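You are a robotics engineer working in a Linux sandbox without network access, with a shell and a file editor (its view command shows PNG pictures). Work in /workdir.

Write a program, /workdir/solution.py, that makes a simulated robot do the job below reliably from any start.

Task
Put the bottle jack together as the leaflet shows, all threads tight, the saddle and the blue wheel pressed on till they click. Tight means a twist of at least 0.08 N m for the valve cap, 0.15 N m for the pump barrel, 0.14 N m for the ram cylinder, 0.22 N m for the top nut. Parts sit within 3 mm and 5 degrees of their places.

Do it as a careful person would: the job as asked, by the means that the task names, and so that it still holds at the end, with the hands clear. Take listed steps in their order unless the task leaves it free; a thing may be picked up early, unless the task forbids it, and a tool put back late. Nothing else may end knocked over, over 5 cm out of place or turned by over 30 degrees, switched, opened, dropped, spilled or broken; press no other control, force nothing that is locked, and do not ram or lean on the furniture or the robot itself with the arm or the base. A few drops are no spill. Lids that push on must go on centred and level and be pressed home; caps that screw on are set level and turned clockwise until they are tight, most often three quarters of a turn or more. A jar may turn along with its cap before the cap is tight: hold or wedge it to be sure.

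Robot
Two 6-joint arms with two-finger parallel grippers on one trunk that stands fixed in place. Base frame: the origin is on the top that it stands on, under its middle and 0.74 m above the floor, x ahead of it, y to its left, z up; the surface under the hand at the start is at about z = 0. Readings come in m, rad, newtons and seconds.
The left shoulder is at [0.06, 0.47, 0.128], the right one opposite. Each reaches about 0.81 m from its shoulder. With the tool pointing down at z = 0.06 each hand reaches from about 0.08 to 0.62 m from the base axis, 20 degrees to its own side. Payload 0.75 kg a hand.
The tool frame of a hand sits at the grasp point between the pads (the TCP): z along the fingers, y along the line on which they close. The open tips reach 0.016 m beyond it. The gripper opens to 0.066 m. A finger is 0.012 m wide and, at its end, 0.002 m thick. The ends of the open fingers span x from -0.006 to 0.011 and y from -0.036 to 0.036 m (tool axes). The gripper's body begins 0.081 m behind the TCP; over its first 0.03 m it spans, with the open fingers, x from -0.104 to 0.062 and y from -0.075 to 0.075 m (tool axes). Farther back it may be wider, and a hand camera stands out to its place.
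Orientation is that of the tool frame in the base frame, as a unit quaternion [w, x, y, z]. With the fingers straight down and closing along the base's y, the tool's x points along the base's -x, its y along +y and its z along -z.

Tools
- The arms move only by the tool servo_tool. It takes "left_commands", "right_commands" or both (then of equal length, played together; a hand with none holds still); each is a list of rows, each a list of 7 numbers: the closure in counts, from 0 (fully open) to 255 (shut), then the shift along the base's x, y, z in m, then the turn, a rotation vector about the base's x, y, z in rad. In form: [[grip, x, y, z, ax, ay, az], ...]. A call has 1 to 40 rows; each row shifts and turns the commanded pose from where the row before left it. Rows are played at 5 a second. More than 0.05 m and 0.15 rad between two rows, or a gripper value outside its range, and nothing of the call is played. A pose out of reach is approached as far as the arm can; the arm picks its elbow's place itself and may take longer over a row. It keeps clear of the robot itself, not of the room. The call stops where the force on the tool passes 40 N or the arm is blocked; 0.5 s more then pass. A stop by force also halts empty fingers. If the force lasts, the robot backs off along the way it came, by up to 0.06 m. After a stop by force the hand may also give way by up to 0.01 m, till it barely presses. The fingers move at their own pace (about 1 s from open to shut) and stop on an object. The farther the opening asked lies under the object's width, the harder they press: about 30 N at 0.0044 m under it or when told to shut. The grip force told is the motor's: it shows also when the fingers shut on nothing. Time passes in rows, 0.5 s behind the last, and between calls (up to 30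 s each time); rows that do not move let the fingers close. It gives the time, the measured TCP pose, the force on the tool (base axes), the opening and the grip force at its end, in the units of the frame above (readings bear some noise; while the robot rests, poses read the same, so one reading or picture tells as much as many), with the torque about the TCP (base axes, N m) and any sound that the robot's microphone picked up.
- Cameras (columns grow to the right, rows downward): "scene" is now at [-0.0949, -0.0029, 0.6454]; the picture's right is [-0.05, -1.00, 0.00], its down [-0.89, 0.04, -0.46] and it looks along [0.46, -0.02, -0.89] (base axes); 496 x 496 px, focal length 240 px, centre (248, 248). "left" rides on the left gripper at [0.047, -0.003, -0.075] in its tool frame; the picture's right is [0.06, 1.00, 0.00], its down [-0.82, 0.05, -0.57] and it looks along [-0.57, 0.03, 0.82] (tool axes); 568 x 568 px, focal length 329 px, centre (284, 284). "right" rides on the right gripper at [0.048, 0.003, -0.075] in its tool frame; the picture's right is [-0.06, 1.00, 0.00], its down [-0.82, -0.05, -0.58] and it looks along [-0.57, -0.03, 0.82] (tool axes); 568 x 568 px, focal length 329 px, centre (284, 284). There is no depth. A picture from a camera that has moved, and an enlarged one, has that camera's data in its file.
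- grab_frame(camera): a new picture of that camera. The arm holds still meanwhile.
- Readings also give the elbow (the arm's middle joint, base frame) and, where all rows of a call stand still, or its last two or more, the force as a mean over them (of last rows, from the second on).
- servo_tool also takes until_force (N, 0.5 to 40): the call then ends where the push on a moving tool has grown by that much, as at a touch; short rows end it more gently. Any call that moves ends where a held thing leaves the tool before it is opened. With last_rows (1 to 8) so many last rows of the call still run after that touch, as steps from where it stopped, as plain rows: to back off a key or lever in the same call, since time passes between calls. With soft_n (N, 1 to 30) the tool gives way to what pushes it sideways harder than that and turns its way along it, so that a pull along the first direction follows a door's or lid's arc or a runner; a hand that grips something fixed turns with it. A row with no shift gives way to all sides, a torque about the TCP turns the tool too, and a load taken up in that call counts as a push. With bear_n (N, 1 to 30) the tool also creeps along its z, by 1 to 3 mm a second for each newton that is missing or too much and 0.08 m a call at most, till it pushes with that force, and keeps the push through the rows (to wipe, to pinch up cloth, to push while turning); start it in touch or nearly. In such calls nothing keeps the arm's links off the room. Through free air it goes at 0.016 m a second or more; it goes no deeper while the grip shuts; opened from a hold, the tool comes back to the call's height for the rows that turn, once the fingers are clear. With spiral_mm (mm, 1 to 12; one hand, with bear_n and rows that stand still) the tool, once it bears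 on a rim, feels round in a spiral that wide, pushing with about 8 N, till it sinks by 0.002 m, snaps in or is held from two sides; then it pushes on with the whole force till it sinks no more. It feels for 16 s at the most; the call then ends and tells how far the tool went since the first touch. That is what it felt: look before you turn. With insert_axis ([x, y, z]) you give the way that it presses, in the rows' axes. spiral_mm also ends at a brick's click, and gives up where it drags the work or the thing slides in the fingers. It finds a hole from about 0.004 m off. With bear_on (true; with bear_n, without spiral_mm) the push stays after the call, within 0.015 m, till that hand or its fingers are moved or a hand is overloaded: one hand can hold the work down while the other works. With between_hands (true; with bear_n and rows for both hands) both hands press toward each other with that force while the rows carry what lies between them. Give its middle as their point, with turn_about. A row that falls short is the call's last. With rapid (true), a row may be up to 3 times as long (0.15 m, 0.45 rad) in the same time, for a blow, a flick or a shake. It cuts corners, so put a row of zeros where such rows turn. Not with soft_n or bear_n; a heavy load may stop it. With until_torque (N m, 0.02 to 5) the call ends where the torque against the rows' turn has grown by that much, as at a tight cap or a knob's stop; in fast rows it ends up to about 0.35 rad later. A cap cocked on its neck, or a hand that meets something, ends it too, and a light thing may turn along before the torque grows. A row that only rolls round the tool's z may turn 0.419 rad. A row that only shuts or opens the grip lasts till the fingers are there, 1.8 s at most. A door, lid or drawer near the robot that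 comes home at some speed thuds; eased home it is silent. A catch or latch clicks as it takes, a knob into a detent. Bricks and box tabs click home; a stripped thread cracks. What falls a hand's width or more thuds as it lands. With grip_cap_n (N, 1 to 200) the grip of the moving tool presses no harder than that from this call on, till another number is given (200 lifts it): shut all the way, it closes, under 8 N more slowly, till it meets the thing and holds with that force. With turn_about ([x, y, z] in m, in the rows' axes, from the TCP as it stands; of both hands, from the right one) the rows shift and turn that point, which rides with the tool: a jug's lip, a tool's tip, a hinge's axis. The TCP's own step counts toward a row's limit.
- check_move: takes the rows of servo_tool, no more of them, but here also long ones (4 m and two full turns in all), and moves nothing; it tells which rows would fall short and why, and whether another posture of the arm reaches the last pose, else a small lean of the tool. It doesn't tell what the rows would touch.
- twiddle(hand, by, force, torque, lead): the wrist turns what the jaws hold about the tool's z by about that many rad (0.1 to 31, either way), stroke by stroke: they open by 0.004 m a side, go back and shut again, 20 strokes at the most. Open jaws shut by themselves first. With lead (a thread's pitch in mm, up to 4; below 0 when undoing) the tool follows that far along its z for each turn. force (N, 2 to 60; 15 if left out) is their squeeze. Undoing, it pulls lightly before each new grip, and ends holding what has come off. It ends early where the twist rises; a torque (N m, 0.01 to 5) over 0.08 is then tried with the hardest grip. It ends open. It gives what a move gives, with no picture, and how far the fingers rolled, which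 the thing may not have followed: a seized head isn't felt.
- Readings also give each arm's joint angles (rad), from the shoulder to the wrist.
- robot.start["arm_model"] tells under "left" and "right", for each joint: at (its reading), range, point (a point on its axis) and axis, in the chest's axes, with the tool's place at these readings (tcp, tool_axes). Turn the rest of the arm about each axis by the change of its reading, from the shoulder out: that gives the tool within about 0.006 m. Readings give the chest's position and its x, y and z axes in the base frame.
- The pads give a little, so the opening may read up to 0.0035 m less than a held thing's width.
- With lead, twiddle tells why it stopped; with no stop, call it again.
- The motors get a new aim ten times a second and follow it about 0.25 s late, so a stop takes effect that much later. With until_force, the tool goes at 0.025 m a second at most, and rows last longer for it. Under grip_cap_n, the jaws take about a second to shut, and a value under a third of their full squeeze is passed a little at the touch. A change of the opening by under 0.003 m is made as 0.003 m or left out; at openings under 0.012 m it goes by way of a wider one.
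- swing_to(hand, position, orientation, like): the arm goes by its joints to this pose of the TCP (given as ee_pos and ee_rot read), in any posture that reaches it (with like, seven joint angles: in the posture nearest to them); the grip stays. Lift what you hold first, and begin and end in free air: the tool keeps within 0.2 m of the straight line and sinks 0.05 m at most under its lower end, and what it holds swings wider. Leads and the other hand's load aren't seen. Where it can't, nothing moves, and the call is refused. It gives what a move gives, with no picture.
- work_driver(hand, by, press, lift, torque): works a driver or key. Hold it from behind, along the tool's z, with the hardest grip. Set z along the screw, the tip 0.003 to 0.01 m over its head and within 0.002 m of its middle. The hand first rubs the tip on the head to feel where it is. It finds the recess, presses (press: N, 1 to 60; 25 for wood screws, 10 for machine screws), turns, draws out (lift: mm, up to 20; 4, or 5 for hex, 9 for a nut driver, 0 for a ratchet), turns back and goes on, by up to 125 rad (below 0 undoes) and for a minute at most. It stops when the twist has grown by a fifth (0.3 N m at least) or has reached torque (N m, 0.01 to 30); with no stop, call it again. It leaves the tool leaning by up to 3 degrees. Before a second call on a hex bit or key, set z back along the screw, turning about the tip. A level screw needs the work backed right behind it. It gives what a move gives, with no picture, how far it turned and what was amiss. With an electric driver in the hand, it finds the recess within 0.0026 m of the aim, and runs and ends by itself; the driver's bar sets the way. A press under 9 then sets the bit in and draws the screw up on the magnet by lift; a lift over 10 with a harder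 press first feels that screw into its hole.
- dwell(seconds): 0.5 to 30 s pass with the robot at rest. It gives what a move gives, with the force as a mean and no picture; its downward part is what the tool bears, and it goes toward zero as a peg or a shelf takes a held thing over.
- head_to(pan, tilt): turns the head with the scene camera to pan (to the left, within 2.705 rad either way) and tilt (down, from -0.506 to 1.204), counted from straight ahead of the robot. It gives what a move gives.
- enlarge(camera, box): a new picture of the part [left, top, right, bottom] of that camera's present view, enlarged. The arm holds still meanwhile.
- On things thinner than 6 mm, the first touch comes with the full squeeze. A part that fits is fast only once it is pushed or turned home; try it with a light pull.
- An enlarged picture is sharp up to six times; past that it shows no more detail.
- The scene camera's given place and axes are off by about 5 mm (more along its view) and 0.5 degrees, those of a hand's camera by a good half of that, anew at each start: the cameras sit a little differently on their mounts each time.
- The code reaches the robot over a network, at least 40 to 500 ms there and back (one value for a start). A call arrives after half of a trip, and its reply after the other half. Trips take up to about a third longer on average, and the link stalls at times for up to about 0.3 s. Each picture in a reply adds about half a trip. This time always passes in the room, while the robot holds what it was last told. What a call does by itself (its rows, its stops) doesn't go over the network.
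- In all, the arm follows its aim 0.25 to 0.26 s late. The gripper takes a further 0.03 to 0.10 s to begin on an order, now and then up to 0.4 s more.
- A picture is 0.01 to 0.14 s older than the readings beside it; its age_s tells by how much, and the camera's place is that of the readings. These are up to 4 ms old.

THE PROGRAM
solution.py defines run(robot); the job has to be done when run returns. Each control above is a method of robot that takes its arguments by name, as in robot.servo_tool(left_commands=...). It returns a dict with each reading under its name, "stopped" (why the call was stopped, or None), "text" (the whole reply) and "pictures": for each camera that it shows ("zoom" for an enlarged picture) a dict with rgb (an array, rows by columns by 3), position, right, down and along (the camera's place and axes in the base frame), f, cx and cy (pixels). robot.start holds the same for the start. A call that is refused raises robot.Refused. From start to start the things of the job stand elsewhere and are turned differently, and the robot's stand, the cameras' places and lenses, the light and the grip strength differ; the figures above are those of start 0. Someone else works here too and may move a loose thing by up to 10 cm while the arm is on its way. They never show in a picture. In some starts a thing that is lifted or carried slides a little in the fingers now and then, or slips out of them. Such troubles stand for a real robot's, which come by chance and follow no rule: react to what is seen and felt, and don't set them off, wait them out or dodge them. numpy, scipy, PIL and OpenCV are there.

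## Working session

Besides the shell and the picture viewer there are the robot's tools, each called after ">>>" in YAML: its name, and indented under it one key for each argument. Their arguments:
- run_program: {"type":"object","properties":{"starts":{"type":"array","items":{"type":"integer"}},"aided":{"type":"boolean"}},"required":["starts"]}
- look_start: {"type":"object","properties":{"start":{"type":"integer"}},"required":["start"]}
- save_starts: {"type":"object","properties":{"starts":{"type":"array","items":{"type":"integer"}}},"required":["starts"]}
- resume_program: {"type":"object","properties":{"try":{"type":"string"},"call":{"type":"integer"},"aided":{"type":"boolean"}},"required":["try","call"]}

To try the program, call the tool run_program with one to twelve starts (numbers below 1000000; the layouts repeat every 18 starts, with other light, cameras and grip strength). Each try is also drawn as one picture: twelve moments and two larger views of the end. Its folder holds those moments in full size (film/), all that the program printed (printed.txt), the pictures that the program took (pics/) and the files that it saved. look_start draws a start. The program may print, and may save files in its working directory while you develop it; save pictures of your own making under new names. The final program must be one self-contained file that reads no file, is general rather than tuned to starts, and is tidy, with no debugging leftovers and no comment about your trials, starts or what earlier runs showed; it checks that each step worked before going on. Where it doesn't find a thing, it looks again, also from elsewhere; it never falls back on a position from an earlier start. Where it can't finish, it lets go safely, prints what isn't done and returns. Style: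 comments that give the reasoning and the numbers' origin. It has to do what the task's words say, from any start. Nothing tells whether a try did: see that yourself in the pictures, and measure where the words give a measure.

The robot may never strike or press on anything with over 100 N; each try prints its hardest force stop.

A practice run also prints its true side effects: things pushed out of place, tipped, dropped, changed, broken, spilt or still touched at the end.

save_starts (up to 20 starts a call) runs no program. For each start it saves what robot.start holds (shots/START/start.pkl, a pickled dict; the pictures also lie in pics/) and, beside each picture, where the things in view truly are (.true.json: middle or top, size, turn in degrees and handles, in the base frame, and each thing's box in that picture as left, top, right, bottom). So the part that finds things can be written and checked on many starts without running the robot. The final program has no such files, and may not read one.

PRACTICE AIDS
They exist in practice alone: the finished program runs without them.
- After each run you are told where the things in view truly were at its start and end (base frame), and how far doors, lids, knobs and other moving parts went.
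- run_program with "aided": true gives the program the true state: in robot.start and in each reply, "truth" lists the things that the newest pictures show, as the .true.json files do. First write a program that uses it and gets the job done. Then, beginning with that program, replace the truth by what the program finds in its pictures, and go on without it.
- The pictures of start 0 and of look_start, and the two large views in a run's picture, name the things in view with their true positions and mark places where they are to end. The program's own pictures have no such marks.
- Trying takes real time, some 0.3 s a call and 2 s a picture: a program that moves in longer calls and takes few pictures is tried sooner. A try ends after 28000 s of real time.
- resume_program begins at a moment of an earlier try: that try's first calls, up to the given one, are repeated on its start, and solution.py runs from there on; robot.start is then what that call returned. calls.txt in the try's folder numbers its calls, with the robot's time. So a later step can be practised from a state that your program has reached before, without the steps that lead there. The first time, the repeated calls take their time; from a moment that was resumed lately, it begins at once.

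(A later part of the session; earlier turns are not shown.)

```bash
cd /workdir/dev; cat m5*.py m2*.py; cat devhead.py; cat show.sh mk.sh build.sh; cat ../runs/046*/printed.txt | head; cat ../runs/046*/calls.txt | tail -3
```

```text
# ---------------------------------------------------------------- the arms
# Lengths and ranges are those of robot.start["arm_model"]. Angles about a link's own length count
# the same way round for both arms here; the left arm reads them with the other sign.

SHOULDER = {"left": pose((0.06, 0.47, 0.128)), "right": pose((0.06, -0.47, 0.128))}
UPPER_ARM, FOREARM, HAND = np.array([0.06, 0, 0.3]), 0.3, 0.1997
CRANK = np.arctan2(UPPER_ARM[0], UPPER_ARM[2])
# The ranges less what the joints may be misread by. Elbow and wrist also stay clear of being
# straight, where a small step of the tool would take a large one of the joints.
LOWEST = np.array([-2.9, -1.7, CRANK + 0.4, -2.9, 0.3, -2.9])
HIGHEST = np.array([2.9, 1.12, 2.9, 2.9, 2.08, 2.9])
DOWN = turn(Y * np.pi)   # the tool's axes when it points straight down


def links(shoulder, q):
    """The elbow, the wrist and the tool's pose at these joint angles."""
    upper = shoulder[:3, :3] @ turn(Z * q[0]) @ turn(Y * q[1])
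    lower = upper @ turn(Y * q[2])
    tool = lower @ turn(Z * q[3]) @ turn(Y * q[4]) @ turn(Z * q[5])
    elbow = shoulder[:3, 3] + upper @ UPPER_ARM
    wrist = elbow + lower[:, 2] * FOREARM
    return elbow, wrist, pose(wrist + tool[:, 2] * HAND, tool)


def tool_at(shoulder, q):
    return links(shoulder, q)[2]


def joints_for(shoulder, T):
    """The joint angles for a pose of the tool, with the elbow up. Out of reach, the elbow is straight."""
    T = inv(shoulder) @ T
    x, y, z = T[:3, 3] - T[:3, 2] * HAND
    upper = np.linalg.norm(UPPER_ARM)
    bend = np.arccos(np.clip((x * x + y * y + z * z - upper ** 2 - FOREARM ** 2) / (2 * upper * FOREARM), -1, 1))
    lift = np.arctan2(np.hypot(x, y), z) - np.arctan2(FOREARM * np.sin(bend), upper + FOREARM * np.cos(bend))
    waist = np.arctan2(y, x)
    R = (turn(Z * waist) @ turn(Y * (lift + bend))).T @ T[:3, :3]
    return np.array([waist, lift - CRANK, bend + CRANK, np.arctan2(R[1, 2], R[0, 2]),
                     np.arccos(np.clip(R[2, 2], -1, 1)), np.arctan2(R[2, 1], -R[2, 0])])


def leeway(q):
    """How far the joints are from their bounds; negative beyond them."""
    return min(np.min(q - LOWEST), np.min(HIGHEST - q))


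def row_between(A, B):
    return np.r_[B[:3, 3] - A[:3, 3], turn_of(B[:3, :3] @ A[:3, :3].T)]


OPEN = 66 * MM
STILL = np.zeros(6)
# By how much its aim must lead a joint before it slides, from small steps to and fro.
STICTION = np.array([3.5, 12, 9, 2.5, 4.5, 2.5]) * 1e-3
HANG = 1.2 * DEG   # by how much the hand hangs under a fresh aim, as the joints give


class Trouble(Exception):
    """A step went otherwise than it should."""


class Arm:
    """One arm. Its joints are misread by constant offsets, and both it and its camera are mounted a little
    otherwise than told; once that is known, q and T are its true angles and the tool's true pose."""

    def __init__(self, robot, side):
        self.robot, self.side = robot, side
        self.shoulder, self.offsets = SHOULDER[side], np.zeros(6)
        self.closure = 0
        self.load = None          # the thing in the fingers, and its pose in the tool's axes
        self.hold = None          # how it was taken
        self.jolted = False       # whether it has since been tilted or has met something
        self.push = 0             # the force that the hand was last told to bear down with
        self.clicks = 0
        self.note(robot.start)
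        self.aim_afresh()
        self.told_mount = inv(self.T) @ Picture(robot.start["pictures"][side]).T
        self.mount = self.told_mount

    def note(self, reply):
        w, *xyz = reply[self.side + "_ee_rot"]
        self.read = joints_for(SHOULDER[self.side], pose(reply[self.side + "_ee_pos"], Rotation.from_quat([*xyz, w]).as_matrix()))
        self.clock, self.width = reply["clock"], reply[self.side + "_width"]
        self.force = np.array(reply.get(self.side + "_mean force", reply[self.side + "_force"]))
        self.twist = reply[self.side + "_moment"] @ self.T[:3, 2]
        self.clicks += any(sound in reply.get("text", "") for sound in ("snap", "click"))
        return reply

    @property
    def q(self):
        return self.read + self.offsets

    @property
    def T(self):
        return tool_at(self.shoulder, self.q)

    def joints(self, T):
        return joints_for(self.shoulder, T)

    def aim_afresh(self):
        """At the start and after a stop, the robot aims at where its hand is."""
        self.lead = np.zeros(6)   # how far each joint's aim is from where it would rest without friction
        self.aimed = turn(-HANG * turn(Z * self.read[0]) @ Y) @ tool_at(SHOULDER[self.side], self.read)[:3, :3]

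    @property
    def slant(self):
        """The turn from the tool's axes as they are read to those that the rows have added up to."""
        return self.aimed @ tool_at(SHOULDER[self.side], self.read)[:3, :3].T

    def aim_for(self, q):
        """The pose to aim at for these true angles, but for a steady shift. The slant comes
        from the joints' give, so it must stay in the arm's plane when the hand rolls."""
        T, waist = tool_at(SHOULDER[self.side], q - self.offsets), turn(Z * (q - self.q)[0])
        return pose(T[:3, 3], waist @ self.slant @ waist.T @ T[:3, :3])

    def look(self):
        """A picture from the hand's camera, with the camera's true pose. The joints creep on after a
        move and a picture is older than its readings, so the arm first comes to rest."""
        self.play([STILL] * 2)
        pic = Picture(self.robot.grab_frame(camera=self.side)["pictures"][self.side])
        self.read = pic.read = joints_for(SHOULDER[self.side], pic.T @ inv(self.told_mount))
        pic.T = self.T @ self.mount
        return pic

    def in_view(self, load=True):
        """The fingers and what they hold, as bodies in the camera's axes."""
        bodies = [(finger_solids(round(self.width / MM)), inv(self.mount))]
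        if load and self.load:
            bodies.append((SHAPE[self.load[0].kind], inv(self.mount) @ self.load[1]))
        return bodies

    def play(self, steps, **options):
        """Play rows of shifts and turns, in as many calls as it takes."""
        rows = [[int(self.closure), *map(float, step)] for step in steps]
        for first in range(0, len(rows), 40):
            reply = self.note(self.robot.servo_tool(**{self.side + "_commands": rows[first:first + 40]}, **options))
            for row in rows[first:first + 40]:
                self.aimed = turn(row[4:]) @ self.aimed
            if reply["stopped"] or np.linalg.norm(turn_of(self.slant)) > 12 * DEG:
                self.aim_afresh()
            if self.load and self.closure == 255 and (self.width < 0.3 * HOLDS[self.load[0].kind][0] * MM
                                                      or "left the tool" in (reply["stopped"] or "")):
                (thing, held), self.load = self.load, None
                thing.T = self.T @ held
                raise Trouble("the %s slipped out of the fingers" % thing.kind)
            if reply["stopped"]:
                if "spiral_mm" in options or "until_torque" in options or "left the tool" in reply["stopped"]:
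                    break
                raise Trouble("the %s arm was %s" % (self.side, reply["stopped"]))
        return reply

    def follow(self, way, speed=0.03, **options):
        """Go by a list of joint angles, starting and ending gently. speed is in m a row; the tool
        turns by 4 rad for each m of that, which keeps under the 0.15 rad that a row may have. A nearly
        straight elbow goes slowly, as its friction reads as a large force then."""
        way = np.array([self.q, *way])
        fine = np.vstack([np.linspace(a, b, int(np.abs(b - a).max() / 0.02) + 1, endpoint=False)
                          for a, b in zip(way, way[1:])] + [way[-1]])
        poses = [self.aim_for(q) for q in fine]
        steps = np.array([row_between(a, b) for a, b in zip(poses, poses[1:])])
        elbow = np.abs(np.diff(fine[:, 2])) * 0.35 / np.maximum(fine[1:, 2] - CRANK, 0.4) ** 2
        lengths = [np.linalg.norm(steps[:, :3], axis=1), np.linalg.norm(steps[:, 3:], axis=1) / 4, elbow]
        done = np.r_[0, np.cumsum(np.max(lengths, axis=0) + 1e-9)]
        count = int(done[-1] / speed) + 1
        pace = np.convolve(np.ones(count), np.ones(min(count, 3)))
        marks = np.r_[0, np.cumsum(pace)] / pace.sum() * done[-1]
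        stops = np.array([np.interp(marks, done, joint) for joint in fine.T]).T
        poses = [self.aim_for(q) for q in stops]
        steps = [row_between(a, b) for a, b in zip(poses, poses[1:])]
        reply = self.play(steps, **options)
        for change in () if reply["stopped"] else np.diff(stops, axis=0):
            self.lead = np.clip(self.lead + change, -STICTION, STICTION)
        return reply

    def line_to(self, T, speed=0.015):
        """Take the tool straight to a pose."""
        start = self.T
        count = int(max(np.linalg.norm((T - start)[:3, 3]) / 0.005, np.linalg.norm(turn_of(inv(start) @ T)) / 0.1)) + 1
        return self.follow([self.joints(between(start, T, k / count)) for k in range(count + 1)], speed)

    def shift_aim(self, change, **options):
        """Shift the joints' aims by these angles."""
        row = row_between(self.aim_for(self.q), self.aim_for(self.q + change))
        count = int(max(np.linalg.norm(row[:3]) / 0.015, np.linalg.norm(row[3:]) / 0.08)) + 1
        return self.play([row / count] * count, **options)

    def step_to(self, T, **options):
        """One short step to a pose, aiming each joint that is to move ahead by its stiction.
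        Gives by how much the joints fell short, beyond that."""
        change, before = self.joints(T) - self.q, self.read
        lead = 0.8 * STICTION * np.clip(change / 0.004, -1, 1)
        self.shift_aim(change + lead - self.lead, **options)
        lead += change - (self.read - before)
        self.lead = np.clip(lead, -STICTION, STICTION)
        return lead - self.lead

    def settle_at(self, T, within=1.0 * MM, point=(0, 0, 0.015), tries=6):
        """Step toward a pose until a point that rides with the tool is where it should be. A force
        beyond what friction shows means that the hand has come down on something; it then eases off."""
        wound, force = np.zeros(6), max(6, self.force[2])
        for _ in range(tries):
            if self.off(T, point) < within:
                break
            wound += self.step_to(T)
            if self.force[2] > force + 12:
                log("landed", self.force, (self.T - T)[:3, 3] * 1e3)
                self.shift_aim(-wound)
                break
        return self.off(T, point) < within

    def off(self, T, point):
        """How far the tool is from a pose; a degree counts like a millimetre."""
        return max(np.linalg.norm(carry(self.T, point) - carry(T, point)),
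                   np.linalg.norm(turn_of(inv(T) @ self.T)) * MM / DEG)

    def open_to(self, width):
        """Set the opening for the rows to come."""
        self.closure = round(255 * np.clip(1 - width / OPEN, 0, 1))

    def grip(self, width, **options):
        self.open_to(width)
        return self.play([STILL], **options)


# ---------------------------------------------------------------- the parts
# All sizes are in mm, measured in enlarged camera pictures. A round part has its own z along its
# axis, pointing away from the place that it goes into, and its origin in the end that goes first.

TABLE, RED, STEEL, BLACK, BRASS, BLUE, COPPER, PAPER, FINGER = range(9)

PLATE = 18.0
PORTS = [(-67, 29), (-67, -29)]
RING, STUD, WHEEL_STUD = (-27, 0), (65, 0), (55, -33)
PIVOT = (23, 0, 93)
FORK = 14.4   # half the outer width of the fork
RACK = [("seal", (0, 0, 0)), ("seal", (-80, 0, 0)), ("washer", (58, -17, 0))]


def rod(stuff, radius, z0, z1, chamfer=0.0, at=(0, 0, 0), rot=None):
    top = [(radius, z1 - chamfer), (radius - chamfer, z1)] if chamfer else [(radius, z1)]
    return Lathe(stuff, [(0, z0), (radius, z0), *top, (0, z1)], at, rot)


def tube(stuff, inner, outer, z0, z1, at=(0, 0, 0)):
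    return Lathe(stuff, [(inner, z0), (outer, z0), (outer, z1), (inner, z1), (inner, z0)], at)


def spot(radius, at, rot=None):
    """A hole, drawn as a dark disc."""
    return Lathe(BLACK, [(radius, 0.05), (0, 0.05)], at, rot)


def base_solids():
    edge, top = rounded(86.7, 46.7, 11.7), rounded(85.7, 45.7, 10.7)
    solids = [prism(RED, edge, 1, PLATE - 1),
              Block(RED, [(*p, PLATE - 1) for p in edge], [(*p, PLATE) for p in top]),
              box(RED, 10.4, 33.6, -FORK, FORK, PLATE, 82.1), box(RED, 10.4, 13.4, -9.1, 9.1, 82.1, 97.4),
              tube(STEEL, 16.45, 21.5, PLATE, 29.2, (*RING, 0)),
              rod(STEEL, 6.9, PLATE, 30.8, at=(*STUD, 0)), spot(1.8, (*STUD, 30.8)),
              rod(RED, 8, PLATE, 22.3, at=(*WHEEL_STUD, 0)), rod(STEEL, 4, 22.3, 32.7, at=(*WHEEL_STUD, 0))]
    for side, port in zip((1, -1), PORTS):
        solids += [rod(RED, 12.9, PLATE, 23.1, at=(*port, 0)), tube(STEEL, 6.3, 10.35, 23.1, 31.7, (*port, 0)),
                   box(RED, 10.4, 33.6, *sorted((side * 9.1, side * FORK)), 82.1, 101.7),
                   spot(4.2, (PIVOT[0], side * FORK, PIVOT[2]), -side * X * np.pi / 2),
                   spot(4.2, (PIVOT[0], side * 9.1, PIVOT[2]), side * X * np.pi / 2)]
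    return solids


def polygon(n, radius):
    return [(radius * np.cos(a), radius * np.sin(a)) for a in np.arange(n) * 2 * np.pi / n]


def hole(radius, at, rot=None):
    """A hole of no sure colour."""
    return Lathe(TABLE, [(radius, 0.05), (0, 0.05)], at, rot)


SHAPE = {
    "base": base_solids(),
    "valve": [rod(BRASS, 6, 0.4, 10.2), rod(BLACK, 6.05, 10.2, 12.2), rod(BRASS, 6, 12.2, 23.6, 1)],
    "cap": [Lathe(STEEL, [(0, 21), (10.6, 21), (10.6, 0), (14.4, 0), (14.4, 23.5), (12.9, 25), (0, 25)])],
    "washer": [tube(COPPER, 7.4, 13.9, 0.2, 2.2)],
    "barrel": [tube(STEEL, 7.2, 12.8, 0.2, 13), tube(STEEL, 5.4, 12.8, 13, 35.8), tube(STEEL, 5.4, 8, 35.8, 40.8)],
    "seal": [tube(BLACK, 22, 27.25, 0.5, 4.5)],
    "cylinder": [tube(STEEL, 11.6, 16, 0.6, 114.4)],
    "ram": [rod(STEEL, 11, 0, 136.4, 1), rod(STEEL, 6, 136.4, 146, 1)],
    "tank": [tube(RED, 22, 25.45, 0.4, 25), rod(BRASS, 25.45, 25, 59), rod(RED, 25.45, 59, 80), hole(16.6, (0, 0, 80)),
             tube(RED, 16.6, 25.45, 80, 84.5), tube(RED, 16.6, 20.5, 84.5, 89.5)],
    "nut": [tube(STEEL, 16.4, 27.2, 0.2, 3.5), prism(STEEL, polygon(6, 26.7), 3.5, 25.9), spot(11.6, (0, 0, 25.9))],
    "wheel": [rod(BLUE, 12.4, 0, 16.6)],
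    "saddle": [rod(BLACK, 15.9, 0, 16, 1.4)],
    "spring": [tube(BLACK, 9, 11.2, 0.4, 19.4)],
    "plunger": [rod(STEEL, 5, 0.3, 35.6), rod(STEEL, 12.4, 35.6, 41.7, 0.8)],
    "lever": [box(BLACK, -8.7, 8.7, -7.9, 7.9, 0, 69), rod(BLACK, 9.4, 69, 107), hole(6.5, (0, 0, 107)),
              hole(4.5, (0, 7.9, 9), -X * np.pi / 2), hole(4.5, (0, -7.9, 9), X * np.pi / 2)],
    "pin": [rod(STEEL, 3.9, 0.3, 34.3), rod(BRASS, 10.3, 34.3, 55.7)],
    "handle": [rod(STEEL, 6, 0.3, 80), rod(RED, 11.25, 80, 163.5, 1.5)],
    # The rack, about its inner seal: the board, two rails under each seal, the washer's peg and a socket.
    "rack": [box(TABLE, -112, 117, -40, 40, 0, 6), *(box(TABLE, x - 3, x + 3, -35, 35, 6, 16) for x in (-93, -67, -13, 13)),
             rod(TABLE, 10, 6, 16, at=(58, -17, 0)), rod(TABLE, 5, 16, 23, at=(58, -17, 0)), rod(TABLE, 11, 6, 32, at=(100, 22, 0))],
    # An A3 sheet on a stand that leans back by 30 degrees.
    "leaflet": [Block(PAPER, [(0, -210, 0), (150, -210, 0), (150, 210, 0), (0, 210, 0)],
                      [(148, -210, 257), (152, -210, 257), (152, 210, 257), (148, 210, 257)])],
}


def lying(length, radius, other=None):
    """How a round part lies, with its middle over the origin and its z along x. With other, it
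    rests on that radius at its own origin and on the first one at its far end."""
    other = radius if other is None else other
    slope = np.arctan2(radius - other, length)
    return pose((-length / 2 * MM, 0, other * MM), Y * (np.pi / 2 - slope))


def standing(height=0.0):
    return pose((0, 0, height * MM))


def overturned(length):
    return pose((0, 0, length * MM), X * np.pi)


# The ways in which each kind rests, each with the turn after which it looks the same (0: any).
# The first is how it is laid out for the job; the others occur after a fall.
FULL, HALF = 2 * np.pi, np.pi
RESTS = {
    "base": [(standing(), FULL)],
    "valve": [(standing(), 0), (lying(24, 6), HALF)],
    "cap": [(standing(), 0), (lying(25, 14), FULL), (overturned(25), 0)],
    "washer": [(standing(16), 0), (standing(), 0)],
    "barrel": [(lying(41, 12.6), FULL), (standing(), 0), (overturned(41), 0)],
    "seal": [(standing(16), 0), (standing(), 0)],
    "cylinder": [(lying(115, 15.6), HALF), (standing(), 0)],
    "ram": [(standing(), 0), (lying(146, 11), FULL)],
    "tank": [(standing(), 0), (lying(90, 25), FULL), (overturned(90), 0)],
    "nut": [(standing(), FULL / 6), (overturned(26), FULL / 6), (lying(26, 27), FULL)],
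    "wheel": [(standing(), 0), (lying(16.6, 12), FULL), (overturned(16.6), 0)],
    "saddle": [(standing(), 0), (lying(16, 15.5), FULL), (overturned(16), 0)],
    "spring": [(standing(), 0), (lying(20, 11), HALF)],
    "plunger": [(standing(), 0), (lying(36, 12.4, 5), FULL), (overturned(42), 0)],
    "lever": [(lying(107, 9.2), FULL)],
    "pin": [(lying(56, 9.8), FULL), (overturned(56), 0)],
    "handle": [(lying(165, 11), FULL)],
}
# The parts whose ends look alike, with their lengths.
EITHER_WAY = {"spring": 20, "seal": 5, "washer": 2.4, "valve": 24, "cylinder": 115}


@functools.lru_cache(64)
def finger_solids(width):
    """Both fingers at an opening (mm), in the tool's axes. Each row: z, back and front x, inner and outer y from the
    half opening. The inner faces draw apart behind the tips, so the fingers pinch with their ends."""
    sections = [(16.6, -1.7, 8.4, 0, 1.3), (-30, -18, 17.5, 4.5, 22.5), (-44, -25, 27, 5.9, 27),
                (-52, -27, 28.5, 6.7, 28), (-75, -21, 21, 7, 28)]
    solids = []
    for side in (1, -1):
        rings = [[(x, side * (width / 2 + y), z) for x, y in ((x0, y0), (x1, y0), (x1, y1), (x0, y1))]
                 for z, x0, x1, y0, y1 in sections]
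        solids += [Block(FINGER, a, b) for a, b in zip(rings, rings[1:])]
    return solids


# The gripper's body, its camera, the bracket across from that, and the wrist, in the tool's axes.
PALM = [box(FINGER, -22, 22, -78, 78, -95, -72), box(FINGER, -35, 35, -75, 75, -115, -95),
        box(FINGER, 35, 62, -22, 22, -115, -70), box(FINGER, -115, -35, -32, 32, -130, -90),
        box(FINGER, -38, 38, -38, 38, -165, -115)]

# ---- dev only
import pickle, time, copy
LOG = []
np.set_printoptions(precision=2, suppress=True, linewidth=200)
def log(*a, **k):
    s = ' '.join(('%.3f' % x) if isinstance(x, (float, np.floating)) else str(x) for x in a)
    with open('log.txt', 'a') as f:
        f.write('[%d] ' % Spy.calls + s + '\n')
    if k:
        k = {n: (packed(v) if isinstance(v, Picture) else v) for n, v in k.items()}
        with open('log.pkl', 'ab') as f:
            pickle.dump(dict(text=s, call=Spy.calls, **{'truth': Spy.truth, **k}), f)
def packed(p):
    return dict(rgb=p.raw, f=p.f, centre=p.centre, T=p.T, read=getattr(p, 'read', None))
class Spy:
    calls = 0
    t0 = time.time()
    truth = []
    def __init__(self, robot):
        self._r = robot; self.start = robot.start; self.Refused = robot.Refused
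    def __getattr__(self, name):
        f = getattr(self._r, name)
        def g(**k):
            Spy.calls += 1
            if Spy.calls > 3600 or time.time() - Spy.t0 > 10000: raise SystemExit('dev guard')
            r = f(**k)
            if r.get('truth'): Spy.truth = r['truth']
            with open('calls.pkl', 'ab') as o: pickle.dump((Spy.calls, name, k, {n: v for n, v in r.items() if n not in ('pictures', 'truth', 'text')}), o)
            with open('replies.txt', 'a') as o:
                o.write('[%d] %s %s\n' % (Spy.calls, name, {n: (len(v) if 'commands' in n else v) for n, v in k.items()}))
                if name not in ('grab_frame', 'enlarge'):
                    side = k.get('hand') or ('left' if 'left_commands' in k else 'right')
                    o.write('    ' + ' | '.join(l for l in r['text'].split('\n') if not l.startswith(('chest', 'head', 'left_' if side == 'right' else 'right_', side + '_j', side + '_el', side + '_ee_rot', side + ' joints'))) + '\n')
            return r
        return g
def save(job, name):
    st = dict(calls=Spy.calls, bench={k: v for k, v in job.__dict__.items() if k not in ('robot', 'arms')},
              arms={s: {k: v for k, v in a.__dict__.items() if k != 'robot'} for s, a in job.arms.items()})
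    class P(pickle.Pickler):
        def persistent_id(self, o):
            if isinstance(o, type) and o.__name__ in ('Thing', 'Lathe', 'Block', 'Seat', 'Hold'): return ('cls', o.__name__)
            if isinstance(o, Arm): return ('arm', o.side)
    with open('state_%s.pkl' % name, 'wb') as f: P(f).dump(st)
    log('saved', name, 'wall %.0f cpu %.0f clock %.0f' % (time.time() - Spy.t0, time.process_time(), max(a.clock for a in job.arms.values())))
def restore(cls, robot, fn):
    job = cls.__new__(cls); job.robot = robot
    job.arms = {s: Arm.__new__(Arm) for s in SHOULDER}
    class U(pickle.Unpickler):
        def persistent_load(self, p): return globals()[p[1]] if p[0] == 'cls' else job.arms[p[1]]
    st = U(open(fn, 'rb')).load()
    job.__dict__.update(st['bench']); Spy.calls = st['calls']
    job.to_fit = list(STEPS[len(STEPS) - len(job.to_fit):])
    job.__dict__.setdefault('lifted', set())
    for t in job.loose: t.__dict__.setdefault('doubtful', False)
    for s, a in job.arms.items(): a.jolted = False; a.__dict__.update(st['arms'][s]); a.robot = robot; a.hold = a.hold and Hold(*a.hold)
    return job

def truth_of(job, name):
    t = job.robot.grab_frame(camera='scene').get('truth', [])
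    B = [x for x in t if x['name'] == 'jack base']
    if not B: return None
    B = pose([*B[0]['centre'][:2], 0], Z * B[0]['yaw'] * DEG)
    return [((carry(inv(B), x['centre']) * 1e3).round().tolist(), x['tilt'], x['yaw']) for x in t if name in x['name']]
def state(arm, tool, out, r=None):
    tip = arm.load[1][:3, 3]; d = carry(arm.T, tip) - carry(tool, tip)
    return 'left %.1f side %s tilt %s F %s w %.1f %s' % (d @ out * 1e3, (d - out * (d @ out)) * 1e3, turn_of(inv(tool) @ arm.T) / DEG, arm.force, arm.width * 1e3,
        '' if r is None else ' | '.join(l for l in r['text'].split('\n') if not l.startswith(('chest', 'head', 'left', 'right', 'clock'))))
def state2(arm, tool, out, r):
    d = arm.T[:3, 3] - tool[:3, 3]
    return 'left %.1f side %s rot %.0f F %s w %.1f %s' % (d @ out * 1e3, (d - out * (d @ out))[:2] * 1e3, turn_of(inv(tool) @ arm.T)[2] / DEG, arm.force, arm.width * 1e3,
        ' | '.join(l for l in r['text'].split('\n') if not l.startswith(('chest', 'head', 'left', 'right', 'clock'))))
#!/bin/bash
# usage: show.sh run [grep -v pattern]
sed -e 's/np.float64//g; s/array//g; s/  */ /g; s/\[ /[/g; s/ \]/]/g; s/fingers rolled/rolled/' /workdir/runs/$1*/log.txt | cut -c1-${W:-200} | grep -v -E "${2:-base 0|at hold|before|let go}"
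#!/bin/bash
# usage: mk.sh fresh|statefile [python run on job before work]  -> dev solution
cd /workdir/dev
if [ "$1" = fresh ]; then init="pass"; else init="job = restore(Job, job.robot, '/workdir/runs/$1')"; fi
cat > x_steps.py <<F


def begin(job):
    $init
    ${2:-pass}
    return job
F
./build.sh x_steps.py
#!/bin/bash
# usage: build.sh exp.py  -> dev solution with logging
cd /workdir/dev; cat m[0-9]*.py devhead.py x_common.py $1 > ../solution.py; python3 -m py_compile ../solution.py && rm -rf ../__pycache__ && echo built
1 2.0 s servo_tool
```

```bash
cd /workdir/runs; for d in 045_*; do echo "== $d"; awk '/DROP /{p=1} p' $d/log.txt | grep -E "DROP|after drop|TROUBLE|rake" | cut -c1-150; done
```

```text
== 045_start100
[909] DROP lever
[937] after drop [('lever', array([218., -92.,   9.]), np.float64(0.0))]
[958] DROP OK lever Hold(station=52, lean=1.3089969389957472, aside=0, cant=0)
[969] DROP saddle
[1000] after drop [('saddle', array([286., -22.,   8.]), np.float64(-1.0))]
[1025] DROP OK saddle Hold(station=10.5, lean=0.0, aside=0, cant=0)
[1038] DROP cap
[1068] after drop [('cap', array([151., 272.,  13.]), np.float64(1.0)), ('cap', array([361., 365.,  12.]), np.float64(-1.0))]
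[1071] rake cap left [0.38 0.92 0.  ] 0.550 0 0 0 -22.578
[1088] TROUBLE the cap had to be pushed out of its corner
[1104] after drop [('cap', array([376., 401.,  12.]), np.float64(-1.0))]
[1107] rake cap left [0. 1. 0.] 0.550 0 0 0 -22.878
[1124] TROUBLE the cap had to be pushed out of its corner
[1140] after drop [('cap', array([382., 441.,  12.]), np.float64(-1.0))]
[1143] rake cap left [0. 1. 0.] 0.550 0 0 0 -22.878
[1157] TROUBLE the cap had to be pushed out of its corner
[1157] DROP pin
[1187] after drop [('pin', array([ 242., -143.,   10.]), np.float64(0.0))]
[1205] DROP OK pin Hold(station=46, lean=-1.0471975511965976, aside=0, cant=0)
== 045_start101
[582] DROP nut
[611] after drop [('nut', array([237., 257.,  13.]), np.float64(1.0))]
[628] DROP OK nut Hold(station=14, lean=0.0, aside=0, cant=0)
[639] DROP valve
[673] after drop [('valve', array([246.,  73.,  12.]), np.float64(1.0)), ('valve', array([ 507., -150.,    6.]), np.float64(0.0))]
[677] rake valve right [-1.  0.  0.] 0.550 25 0 0 -16.155
[691] TROUBLE the valve had to be pushed out of its corner
[707] after drop [('valve', array([ 457., -149.,    6.]), np.float64(0.0))]
[711] rake valve right [-0. -1.  0.] 0.550 0 0 0 -16.633
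[721] TROUBLE the valve had to be pushed out of its corner
[737] after drop [('valve', array([ 447., -195.,    6.]), np.float64(0.0))]
[741] rake valve right [0. 1. 0.] 0.550 0 0 0 -17.156
[754] TROUBLE the valve had to be pushed out of its corner
[754] DROP saddle
[787] after drop [('saddle', array([ 279., -144.,    8.]), np.float64(-1.0))]
[791] rake saddle right [-0.71  0.71  0.  ] 0.550 0 0 0 -22.343
[802] TROUBLE the saddle had to be pushed out of its corner
[818] after drop [('saddle', array([ 250., -117.,    8.]), np.float64(-1.0))]
[844] DROP OK saddle Hold(station=10.5, lean=-0.2617993877991494, aside=0, cant=0)
[845] TROUBLE the saddle slipped out of the fingers
[862] after drop [('saddle', array([215., -30.,   8.]), np.float64(-1.0))]
[882] DROP OK saddle Hold(station=10.5, lean=-0.2617993877991494, aside=0, cant=0)
[895] DROP lever
[922] after drop [('lever', array([ 160., -207.,    9.]), np.float64(0.0))]
[941] DROP OK lever Hold(station=52, lean=-1.3089969389957472, aside=0, cant=0)
== 045_start102
[517] DROP wheel
[549] after drop [('wheel', array([ 207., -343.,    8.]), np.float64(1.0))]
[569] DROP OK wheel Hold(station=11.5, lean=0.5235987755982988, aside=0, cant=0)
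[580] DROP nut
[611] after drop [('nut', array([297., 211.,  13.]), np.float64(-1.0))]
[628] TROUBLE the fingers did not close on the nut
[645] after drop [('nut', array([297., 211.,  13.]), np.float64(-1.0))]
[659] TROUBLE the fingers did not close on the nut
[676] after drop [('nut', array([298., 210.,  13.]), np.float64(-1.0))]
[690] TROUBLE the fingers did not close on the nut
[690] DROP saddle
[721] after drop [('saddle', array([ 263., -157.,    8.]), np.float64(1.0))]
[742] DROP OK saddle Hold(station=10.5, lean=0.0, aside=0, cant=0)
[753] DROP pin
[784] after drop [('pin', array([ 428., -124.,   10.]), np.float64(0.0))]
[787] rake pin right [-1.  0.  0.] 0.550 25 0 0 -31.023
[802] TROUBLE the pin had to be pushed out of its corner
[818] after drop [('pin', array([ 400., -122.,   10.]), np.float64(0.0))]
[821] rake pin right [0. 1. 0.] 0.550 0 0 0 -31.030
[837] TROUBLE the pin had to be pushed out of its corner
[853] after drop [('pin', array([ 399., -109.,   10.]), np.float64(0.0))]
[856] rake pin right [0. 1. 0.] 0.550 0 0 0 -31.409
[869] TROUBLE the pin had to be pushed out of its corner
== 045_start103
[1210] DROP handle
[1243] after drop [('handle', array([ 469., -204.,   11.]), np.float64(0.0))]
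[1291] DROP OK handle Hold(station=95, lean=-2.356194490192345, aside=0, cant=0)
[1303] DROP wheel
[1333] after drop [('wheel', array([ 154., -127.,    8.]), np.float64(1.0))]
[1351] DROP OK wheel Hold(station=11.5, lean=-0.2617993877991494, aside=0, cant=0)
[1362] DROP valve
[1392] after drop [('valve', array([405., -19.,  12.]), np.float64(1.0)), ('valve', array([145., 189.,   6.]), np.float64(0.0))]
[1395] rake valve left [0. 1. 0.] 0.550 0 0 0 -16.022
[1406] TROUBLE the valve had to be pushed out of its corner
[1422] after drop [('valve', array([141., 228.,   6.]), np.float64(0.0))]
[1425] rake valve left [-0.71  0.71  0.  ] 0.550 0 0 0 -12.631
[1434] TROUBLE the valve had to be pushed out of its corner
[1450] after drop [('valve', array([113., 261.,   6.]), np.float64(0.0))]
[1453] rake valve left [-0.71  0.71  0.  ] 0.550 0 0 0 -9.580
[1463] TROUBLE the valve had to be pushed out of its corner
[1463] DROP barrel
[1495] after drop [('barrel', array([  54., -119.,   13.]), np.float64(0.0))]
[1542] DROP OK barrel Hold(station=32, lean=0.0, aside=0, cant=0)
== 045_start104
[1024] DROP wheel
[1054] after drop [('wheel', array([152.,  37.,  12.]), np.float64(0.0))]
[1099] DROP OK wheel Hold(station=11.5, lean=-1.0471975511965976, aside=0, cant=0)
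[1111] DROP spring
[1144] after drop [('spring', array([ 163., -196.,   10.]), np.float64(1.0))]
[1162] DROP OK spring Hold(station=14.5, lean=0.2617993877991494, aside=0, cant=0)
[1174] DROP cap
[1216] after drop [('cap', array([125., 335.,  13.]), np.float64(1.0)), ('cap', array([465., 604.,  13.]), np.float64(-1.0))]
[1219] rake cap left [0. 1. 0.] 0.550 0 0 0 -22.878
[1234] TROUBLE the cap had to be pushed out of its corner
[1250] after drop [('cap', array([485., 243.,  14.]), np.float64(0.0))]
[1253] rake cap left [0.38 0.92 0.  ] 0.550 0 -30 0 -23.575
[1266] TROUBLE the cap had to be pushed out of its corner
[1282] after drop [('cap', array([490., 245.,  14.]), np.float64(0.0))]
[1285] rake cap left [0.38 0.92 0.  ] 0.550 0 -30 0 -23.527
[1303] TROUBLE the cap had to be pushed out of its corner
[1303] DROP barrel
[1334] after drop [('barrel', array([ 287., -199.,   13.]), np.float64(0.0))]
[1386] DROP OK barrel Hold(station=32, lean=0.0, aside=0, cant=0)
== 045_start106
[1361] DROP handle
[1391] after drop [('handle', array([ 460., -303.,   11.]), np.float64(0.0))]
[1411] DROP OK handle Hold(station=95, lean=1.5707963267948966, aside=0, cant=0)
[1423] DROP plunger
[1457] after drop [('plunger', array([346., 114.,  21.]), np.float64(1.0))]
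[1473] TROUBLE the fingers did not close on the plunger
[1490] after drop [('plunger', array([346., 114.,  21.]), np.float64(1.0))]
[1505] TROUBLE the fingers did not close on the plunger
[1522] after drop [('plunger', array([346., 114.,  21.]), np.float64(1.0))]
[1538] TROUBLE the fingers did not close on the plunger
[1538] DROP pin
[1538] DROP saddle
[1572] after drop [('saddle', array([374., -73.,   8.]), np.float64(-1.0))]
[1594] DROP OK saddle Hold(station=10.5, lean=-0.2617993877991494, aside=0, cant=0)
== 045_start91
[1097] DROP barrel
[1126] after drop [('barrel', array([304., -50.,  21.]), np.float64(1.0))]
[1145] DROP OK barrel Hold(station=32, lean=0.0, aside=0, cant=0)
[1156] DROP barrel
[1188] after drop [('barrel', array([ 251., -170.,   13.]), np.float64(0.0))]
[1237] DROP OK barrel Hold(station=32, lean=0.0, aside=0, cant=0)
[1249] DROP valve
[1276] after drop [('valve', array([364., 339.,  12.]), np.float64(1.0)), ('valve', array([361., 195.,   6.]), np.float64(0.0))]
[1280] rake valve left [-1.  0.  0.] 0.550 0 0 0 -16.485
[1291] TROUBLE the valve had to be pushed out of its corner
[1307] after drop [('valve', array([325., 206.,   6.]), np.float64(0.0))]
[1311] rake valve left [-0.38  0.92  0.  ] 0.550 0 0 0 -13.324
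[1329] TROUBLE the valve had to be pushed out of its corner
[1345] after drop [('valve', array([309., 234.,   6.]), np.float64(0.0))]
[1349] rake valve left [0. 1. 0.] 0.550 0 0 0 -14.290
[1363] TROUBLE the valve had to be pushed out of its corner
[1363] DROP lever
[1390] after drop [('lever', array([ 197., -251.,    9.]), np.float64(0.0))]
[1405] TROUBLE the fingers did not close on the barrel
[1422] after drop [('lever', array([ 197., -251.,    9.]), np.float64(0.0))]
[1438] DROP OK lever Hold(station=52, lean=-1.8325957145940461, aside=0, cant=0)
== 045_start93
[1077] DROP saddle
[1111] after drop [('saddle', array([196.,  -3.,   8.]), np.float64(1.0))]
[1134] DROP OK saddle Hold(station=10.5, lean=0.0, aside=0, cant=0)
[1147] DROP spring
[1182] after drop [('spring', array([ 368., -151.,   11.]), np.float64(0.0))]
[1201] DROP OK spring Hold(station=14.5, lean=-1.0471975511965976, aside=0, cant=0)
[1212] DROP wheel
[1242] after drop [('wheel', array([ 457., -266.,    8.]), np.float64(1.0))]
[1264] DROP OK wheel Hold(station=11.5, lean=-0.2617993877991494, aside=0, cant=0)
[1276] DROP pin
[1306] after drop [('pin', array([419.,  34.,  10.]), np.float64(0.0))]
[1326] DROP OK pin Hold(station=46, lean=-1.3089969389957472, aside=0, cant=0)
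== 045_start94
[782] DROP nut
[812] after drop [('nut', array([231.,   3.,  13.]), np.float64(1.0))]
[833] DROP OK nut Hold(station=14, lean=0.0, aside=0, cant=0)
[844] DROP spring
[877] after drop [('spring', array([253., 109.,  10.]), np.float64(1.0))]
[897] DROP OK spring Hold(station=14.5, lean=-0.5235987755982988, aside=0, cant=0)
[910] DROP valve
[941] after drop [('valve', array([418., -76.,  12.]), np.float64(1.0)), ('valve', array([126., 101.,   6.]), np.float64(0.0))]
[944] rake valve left [0. 1. 0.] 0.550 0 0 0 -15.503
[954] TROUBLE the valve had to be pushed out of its corner
[970] after drop [('valve', array([114., 143.,   6.]), np.float64(0.0))]
[973] rake valve left [0. 1. 0.] 0.550 0 0 0 -16.087
[982] TROUBLE the valve had to be pushed out of its corner
[998] after drop [('valve', array([ 97., 173.,   6.]), np.float64(0.0))]
[1001] rake valve left [0. 1. 0.] 0.550 0 0 0 -16.762
[1016] TROUBLE the valve had to be pushed out of its corner
[1016] DROP pin
[1048] after drop [('pin', array([ 429., -216.,   10.]), np.float64(0.0))]
[1067] DROP OK pin Hold(station=46, lean=-1.3089969389957472, aside=0, cant=0)
== 045_start95
[910] DROP spring
[934] after drop [('spring', array([ 126., -237.,   10.]), np.float64(1.0))]
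[954] DROP OK spring Hold(station=14.5, lean=0.0, aside=0, cant=0)
[966] DROP plunger
[995] after drop [('plunger', array([319.,  33.,  21.]), np.float64(1.0))]
[1019] DROP OK plunger Hold(station=40, lean=0.0, aside=0, cant=0)
[1032] DROP nut
[1062] after drop [('nut', array([ 49., 155.,  13.]), np.float64(1.0))]
[1105] DROP OK nut Hold(station=14, lean=0.0, aside=0, cant=0)
[1117] DROP valve
[1146] after drop [('valve', array([ 274., -219.,   12.]), np.float64(1.0)), ('valve', array([179., 169.,   6.]), np.float64(0.0))]
[1150] rake valve left [0. 1. 0.] 0.550 0 0 0 -17.074
[1166] TROUBLE the valve had to be pushed out of its corner
[1182] after drop [('valve', array([178., 213.,   6.]), np.float64(0.0))]
[1186] rake valve left [0. 1. 0.] 0.550 0 0 0 -17.286
[1200] TROUBLE the valve had to be pushed out of its corner
[1216] after drop [('valve', array([179., 253.,   6.]), np.float64(0.0))]
[1220] rake valve left [0. 1. 0.] 0.550 0 0 0 -17.286
[1231] TROUBLE the valve had to be pushed out of its corner
== 045_start97
[1146] DROP handle
[1171] after drop [('handle', array([  94., -215.,   11.]), np.float64(0.0))]
[1188] DROP OK handle Hold(station=95, lean=1.5707963267948966, aside=0, cant=0)
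[1199] DROP lever
[1233] after drop [('lever', array([326.,  35.,   9.]), np.float64(0.0))]
[1248] TROUBLE the fingers did not close on the lever
[1265] after drop [('lever', array([322.,  50.,   9.]), np.float64(0.0))]
[1292] DROP OK lever Hold(station=52, lean=-1.8325957145940461, aside=0, cant=0)
[1303] DROP pin
[1311] TROUBLE before drop the fingers did not close on the pin
[1329] after drop [('pin', array([266., -93.,  10.]), np.float64(0.0))]
[1351] DROP OK pin Hold(station=46, lean=1.3089969389957472, aside=0, cant=0)
[1363] DROP barrel
[1396] after drop [('barrel', array([109., -70.,  13.]), np.float64(0.0))]
[1465] DROP OK barrel Hold(station=32, lean=0.0, aside=0, cant=0)
== 045_start98
[747] DROP cap
[785] after drop [('cap', array([429.,  -8.,  13.]), np.float64(1.0)), ('cap', array([123., 166.,  12.]), np.float64(-1.0))]
[788] rake cap left [-0.71 -0.71  0.  ] 0.550 25 0 0 -22.696
[803] TROUBLE the cap had to be pushed out of its corner
[819] after drop [('cap', array([ 95., 135.,  12.]), np.float64(-1.0))]
[822] rake cap left [-0.71 -0.71  0.  ] 0.550 0 30 0 -22.696
[832] TROUBLE the cap had to be pushed out of its corner
[849] after drop [('cap', array([ 82., 105.,  12.]), np.float64(-1.0))]
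[852] rake cap left [-0.38  0.92  0.  ] 0.550 0 0 0 -23.016
[866] TROUBLE the cap had to be pushed out of its corner
[866] DROP handle
[907] after drop [('handle', array([ 269., -218.,   11.]), np.float64(0.0))]
[956] DROP OK handle Hold(station=95, lean=-1.8325957145940461, aside=0, cant=0)
[967] DROP valve
[999] after drop [('valve', array([228.,  65.,  12.]), np.float64(1.0)), ('valve', array([227.,  85.,   6.]), np.float64(0.0))]
[1002] rake valve left [-0.92 -0.38  0.  ] 0.550 -25 0 3.142 -17.054
[1017] TROUBLE the valve had to be pushed out of its corner
[1033] after drop [('valve', array([188.,  70.,   6.]), np.float64(0.0))]
[1036] rake valve left [-0.92 -0.38  0.  ] 0.550 0 0 3.142 -17.283
[1050] TROUBLE the valve had to be pushed out of its corner
[1066] after drop [('valve', array([152.,  56.,   6.]), np.float64(0.0))]
[1069] rake valve left [-0.71  0.71  0.  ] 0.550 25 0 3.142 -13.184
[1083] TROUBLE the valve had to be pushed out of its corner
[1083] DROP pin
[1083] TROUBLE before drop 
[1099] after drop [('pin', array([386., -69.,  10.]), np.float64(0.0))]
[1123] DROP OK pin Hold(station=46, lean=1.0471975511965976, aside=0, cant=0)
```

```bash
cd /workdir/runs; for d in 044_*; do echo "$d $(grep saved $d/log.txt | tail -1) $(grep -c grab_frame $d/replies.txt) $(grep -c enlarge $d/replies.txt)"; done; cat 046*/solution.py | head -20; for d in 044_*; do echo "== $d"; grep TROUBLE $d/log.txt | cut -c1-110 | tr '\n' ';' | sed 's/TROUBLE //g' | cut -c1-700; echo; done
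```

```text
044_start73 [2066] saved 18 wall 4326 cpu 239 clock 2986 145 42
044_start75 [2548] saved 18 wall 4896 cpu 199 clock 3198 163 49
044_start76 [1966] saved 18 wall 4808 cpu 199 clock 3072 152 49
044_start77 [182] saved trouble182 wall 744 cpu 202 clock 402 32 42
044_start79 [1792] saved trouble1792 wall 3990 cpu 260 clock 2691 130 42
044_start80 [2227] saved trouble2227 wall 4851 cpu 187 clock 3526 146 56
044_start83 [2593] saved trouble2593 wall 4793 cpu 221 clock 3104 151 49
044_start84 [2515] saved trouble2515 wall 5086 cpu 263 clock 3448 158 49
044_start85 [912] saved trouble912 wall 1979 cpu 277 clock 1492 83 77
044_start86 [1541] saved trouble1541 wall 3012 cpu 204 clock 2102 101 42
044_start87 [2149] saved 18 wall 4840 cpu 285 clock 3151 156 35
044_start88 [2890] saved trouble2890 wall 5833 cpu 286 clock 3647 182 91
def run(robot):
    return
== 044_start73
[421] the washer does not go in;[441] the washer has swivelled in the fingers;[533] the barrel slipped out of the fingers;[1296] the ram slipped out of the fingers;[1992] the base is not where it was;

== 044_start75
[243] the fingers did not close on the cap;[1137] the ram does not go in;[1505] the seal is not on its seat;[1719] the seal is not on its seat;[1944] the seal is not on its seat;[2007] the left arm was stopped in row 1 (left hand): the held thing left the tool; the commanded pose;

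== 044_start76
[334] the fingers did not close on the cap;[490] the washer does not go in;[509] the washer has swivelled in the fingers;[998] the left arm was stopped in row 2 (left hand): the held thing left the tool; the commanded pose ;[1722] the plunger does not go in;[1763] the plunger does not go in;

== 044_start77
[112] the valve has swivelled in the fingers;[130] the valve slipped out of the fingers;[146] there is no way to bring the valve to its place;[158] there is no way to bring the valve to its place;[170] there is no way to bring the valve to its place;[182] there is no way to bring the valve to its place;

== 044_start79
[1732] the pin slipped out of the fingers;[1744] there is no way to bring the pin to its place;[1756] there is no way to bring the pin to its place;[1768] there is no way to bring the pin to its place;[1780] there is no way to bring the pin to its place;[1792] there is no way to bring the pin to its place;

== 044_start80
[137] the fingers did not close on the cap;[834] the cylinder slipped out of the fingers;[1315] the seal is not on its seat;[1492] the seal is not on its seat;[1676] the seal is not on its seat;[1861] the seal is not on its seat;[2044] the seal is not on its seat;[2227] the seal is not on its seat;

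== 044_start83
[429] the fingers did not close on the barrel;[1454] the seal is not on its seat;[1658] the seal is not on its seat;[1888] the seal is not on its seat;[2117] the seal is not on its seat;[2348] the seal is not on its seat;[2593] the seal is not on its seat;

== 044_start84
[487] the base is not where it was;[1373] the left arm was stopped in row 2 (left hand): the force on the tool passed its limit at 75 N (;[1584] the seal is not on its seat;[1801] the seal is not on its seat;[2046] the seal is not on its seat;[2287] the seal is not on its seat;[2515] the seal is not on its seat;

== 044_start85
[179] the valve has swivelled in the fingers;[351] the fingers did not close on the cap;[406] the cap does not go in;[574] the washer does not go in;[594] the washer has swivelled in the fingers;[712] the fingers did not close on the barrel;[752] the fingers did not close on the barrel;[792] the fingers did not close on the barrel;[832] the fingers did not close on the barrel;[872] the fingers did not close on the barrel;[912] the fingers did not close on the barrel;

== 044_start86
[1477] the fingers did not close on the saddle;[1493] there is no way to bring the saddle to its place;[1505] there is no way to bring the saddle to its place;[1517] there is no way to bring the saddle to its place;[1529] there is no way to bring the saddle to its place;[1541] there is no way to bring the saddle to its place;

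== 044_start87
[511] the washer does not go in;[551] the washer does not go in;[1043] the left arm was stopped in row 2 (left hand): the held thing left the tool; the commanded pose;[1892] the plunger does not go in;

== 044_start88
[862] the fingers did not close on the cylinder;[894] the cylinder slipped out of the fingers;[1241] the tank does not go in;[1283] the tank is not where it was;[1308] the tank slipped out of the fingers;[1399] the tank does not go in;[1499] the base is not where it was;[1769] the seal is not on its seat;[1992] the seal is not on its seat;[2217] the seal is not on its seat;[2441] the seal is not on its seat;[2666] the seal is not on its seat;[2890] the seal is not on its seat;
```

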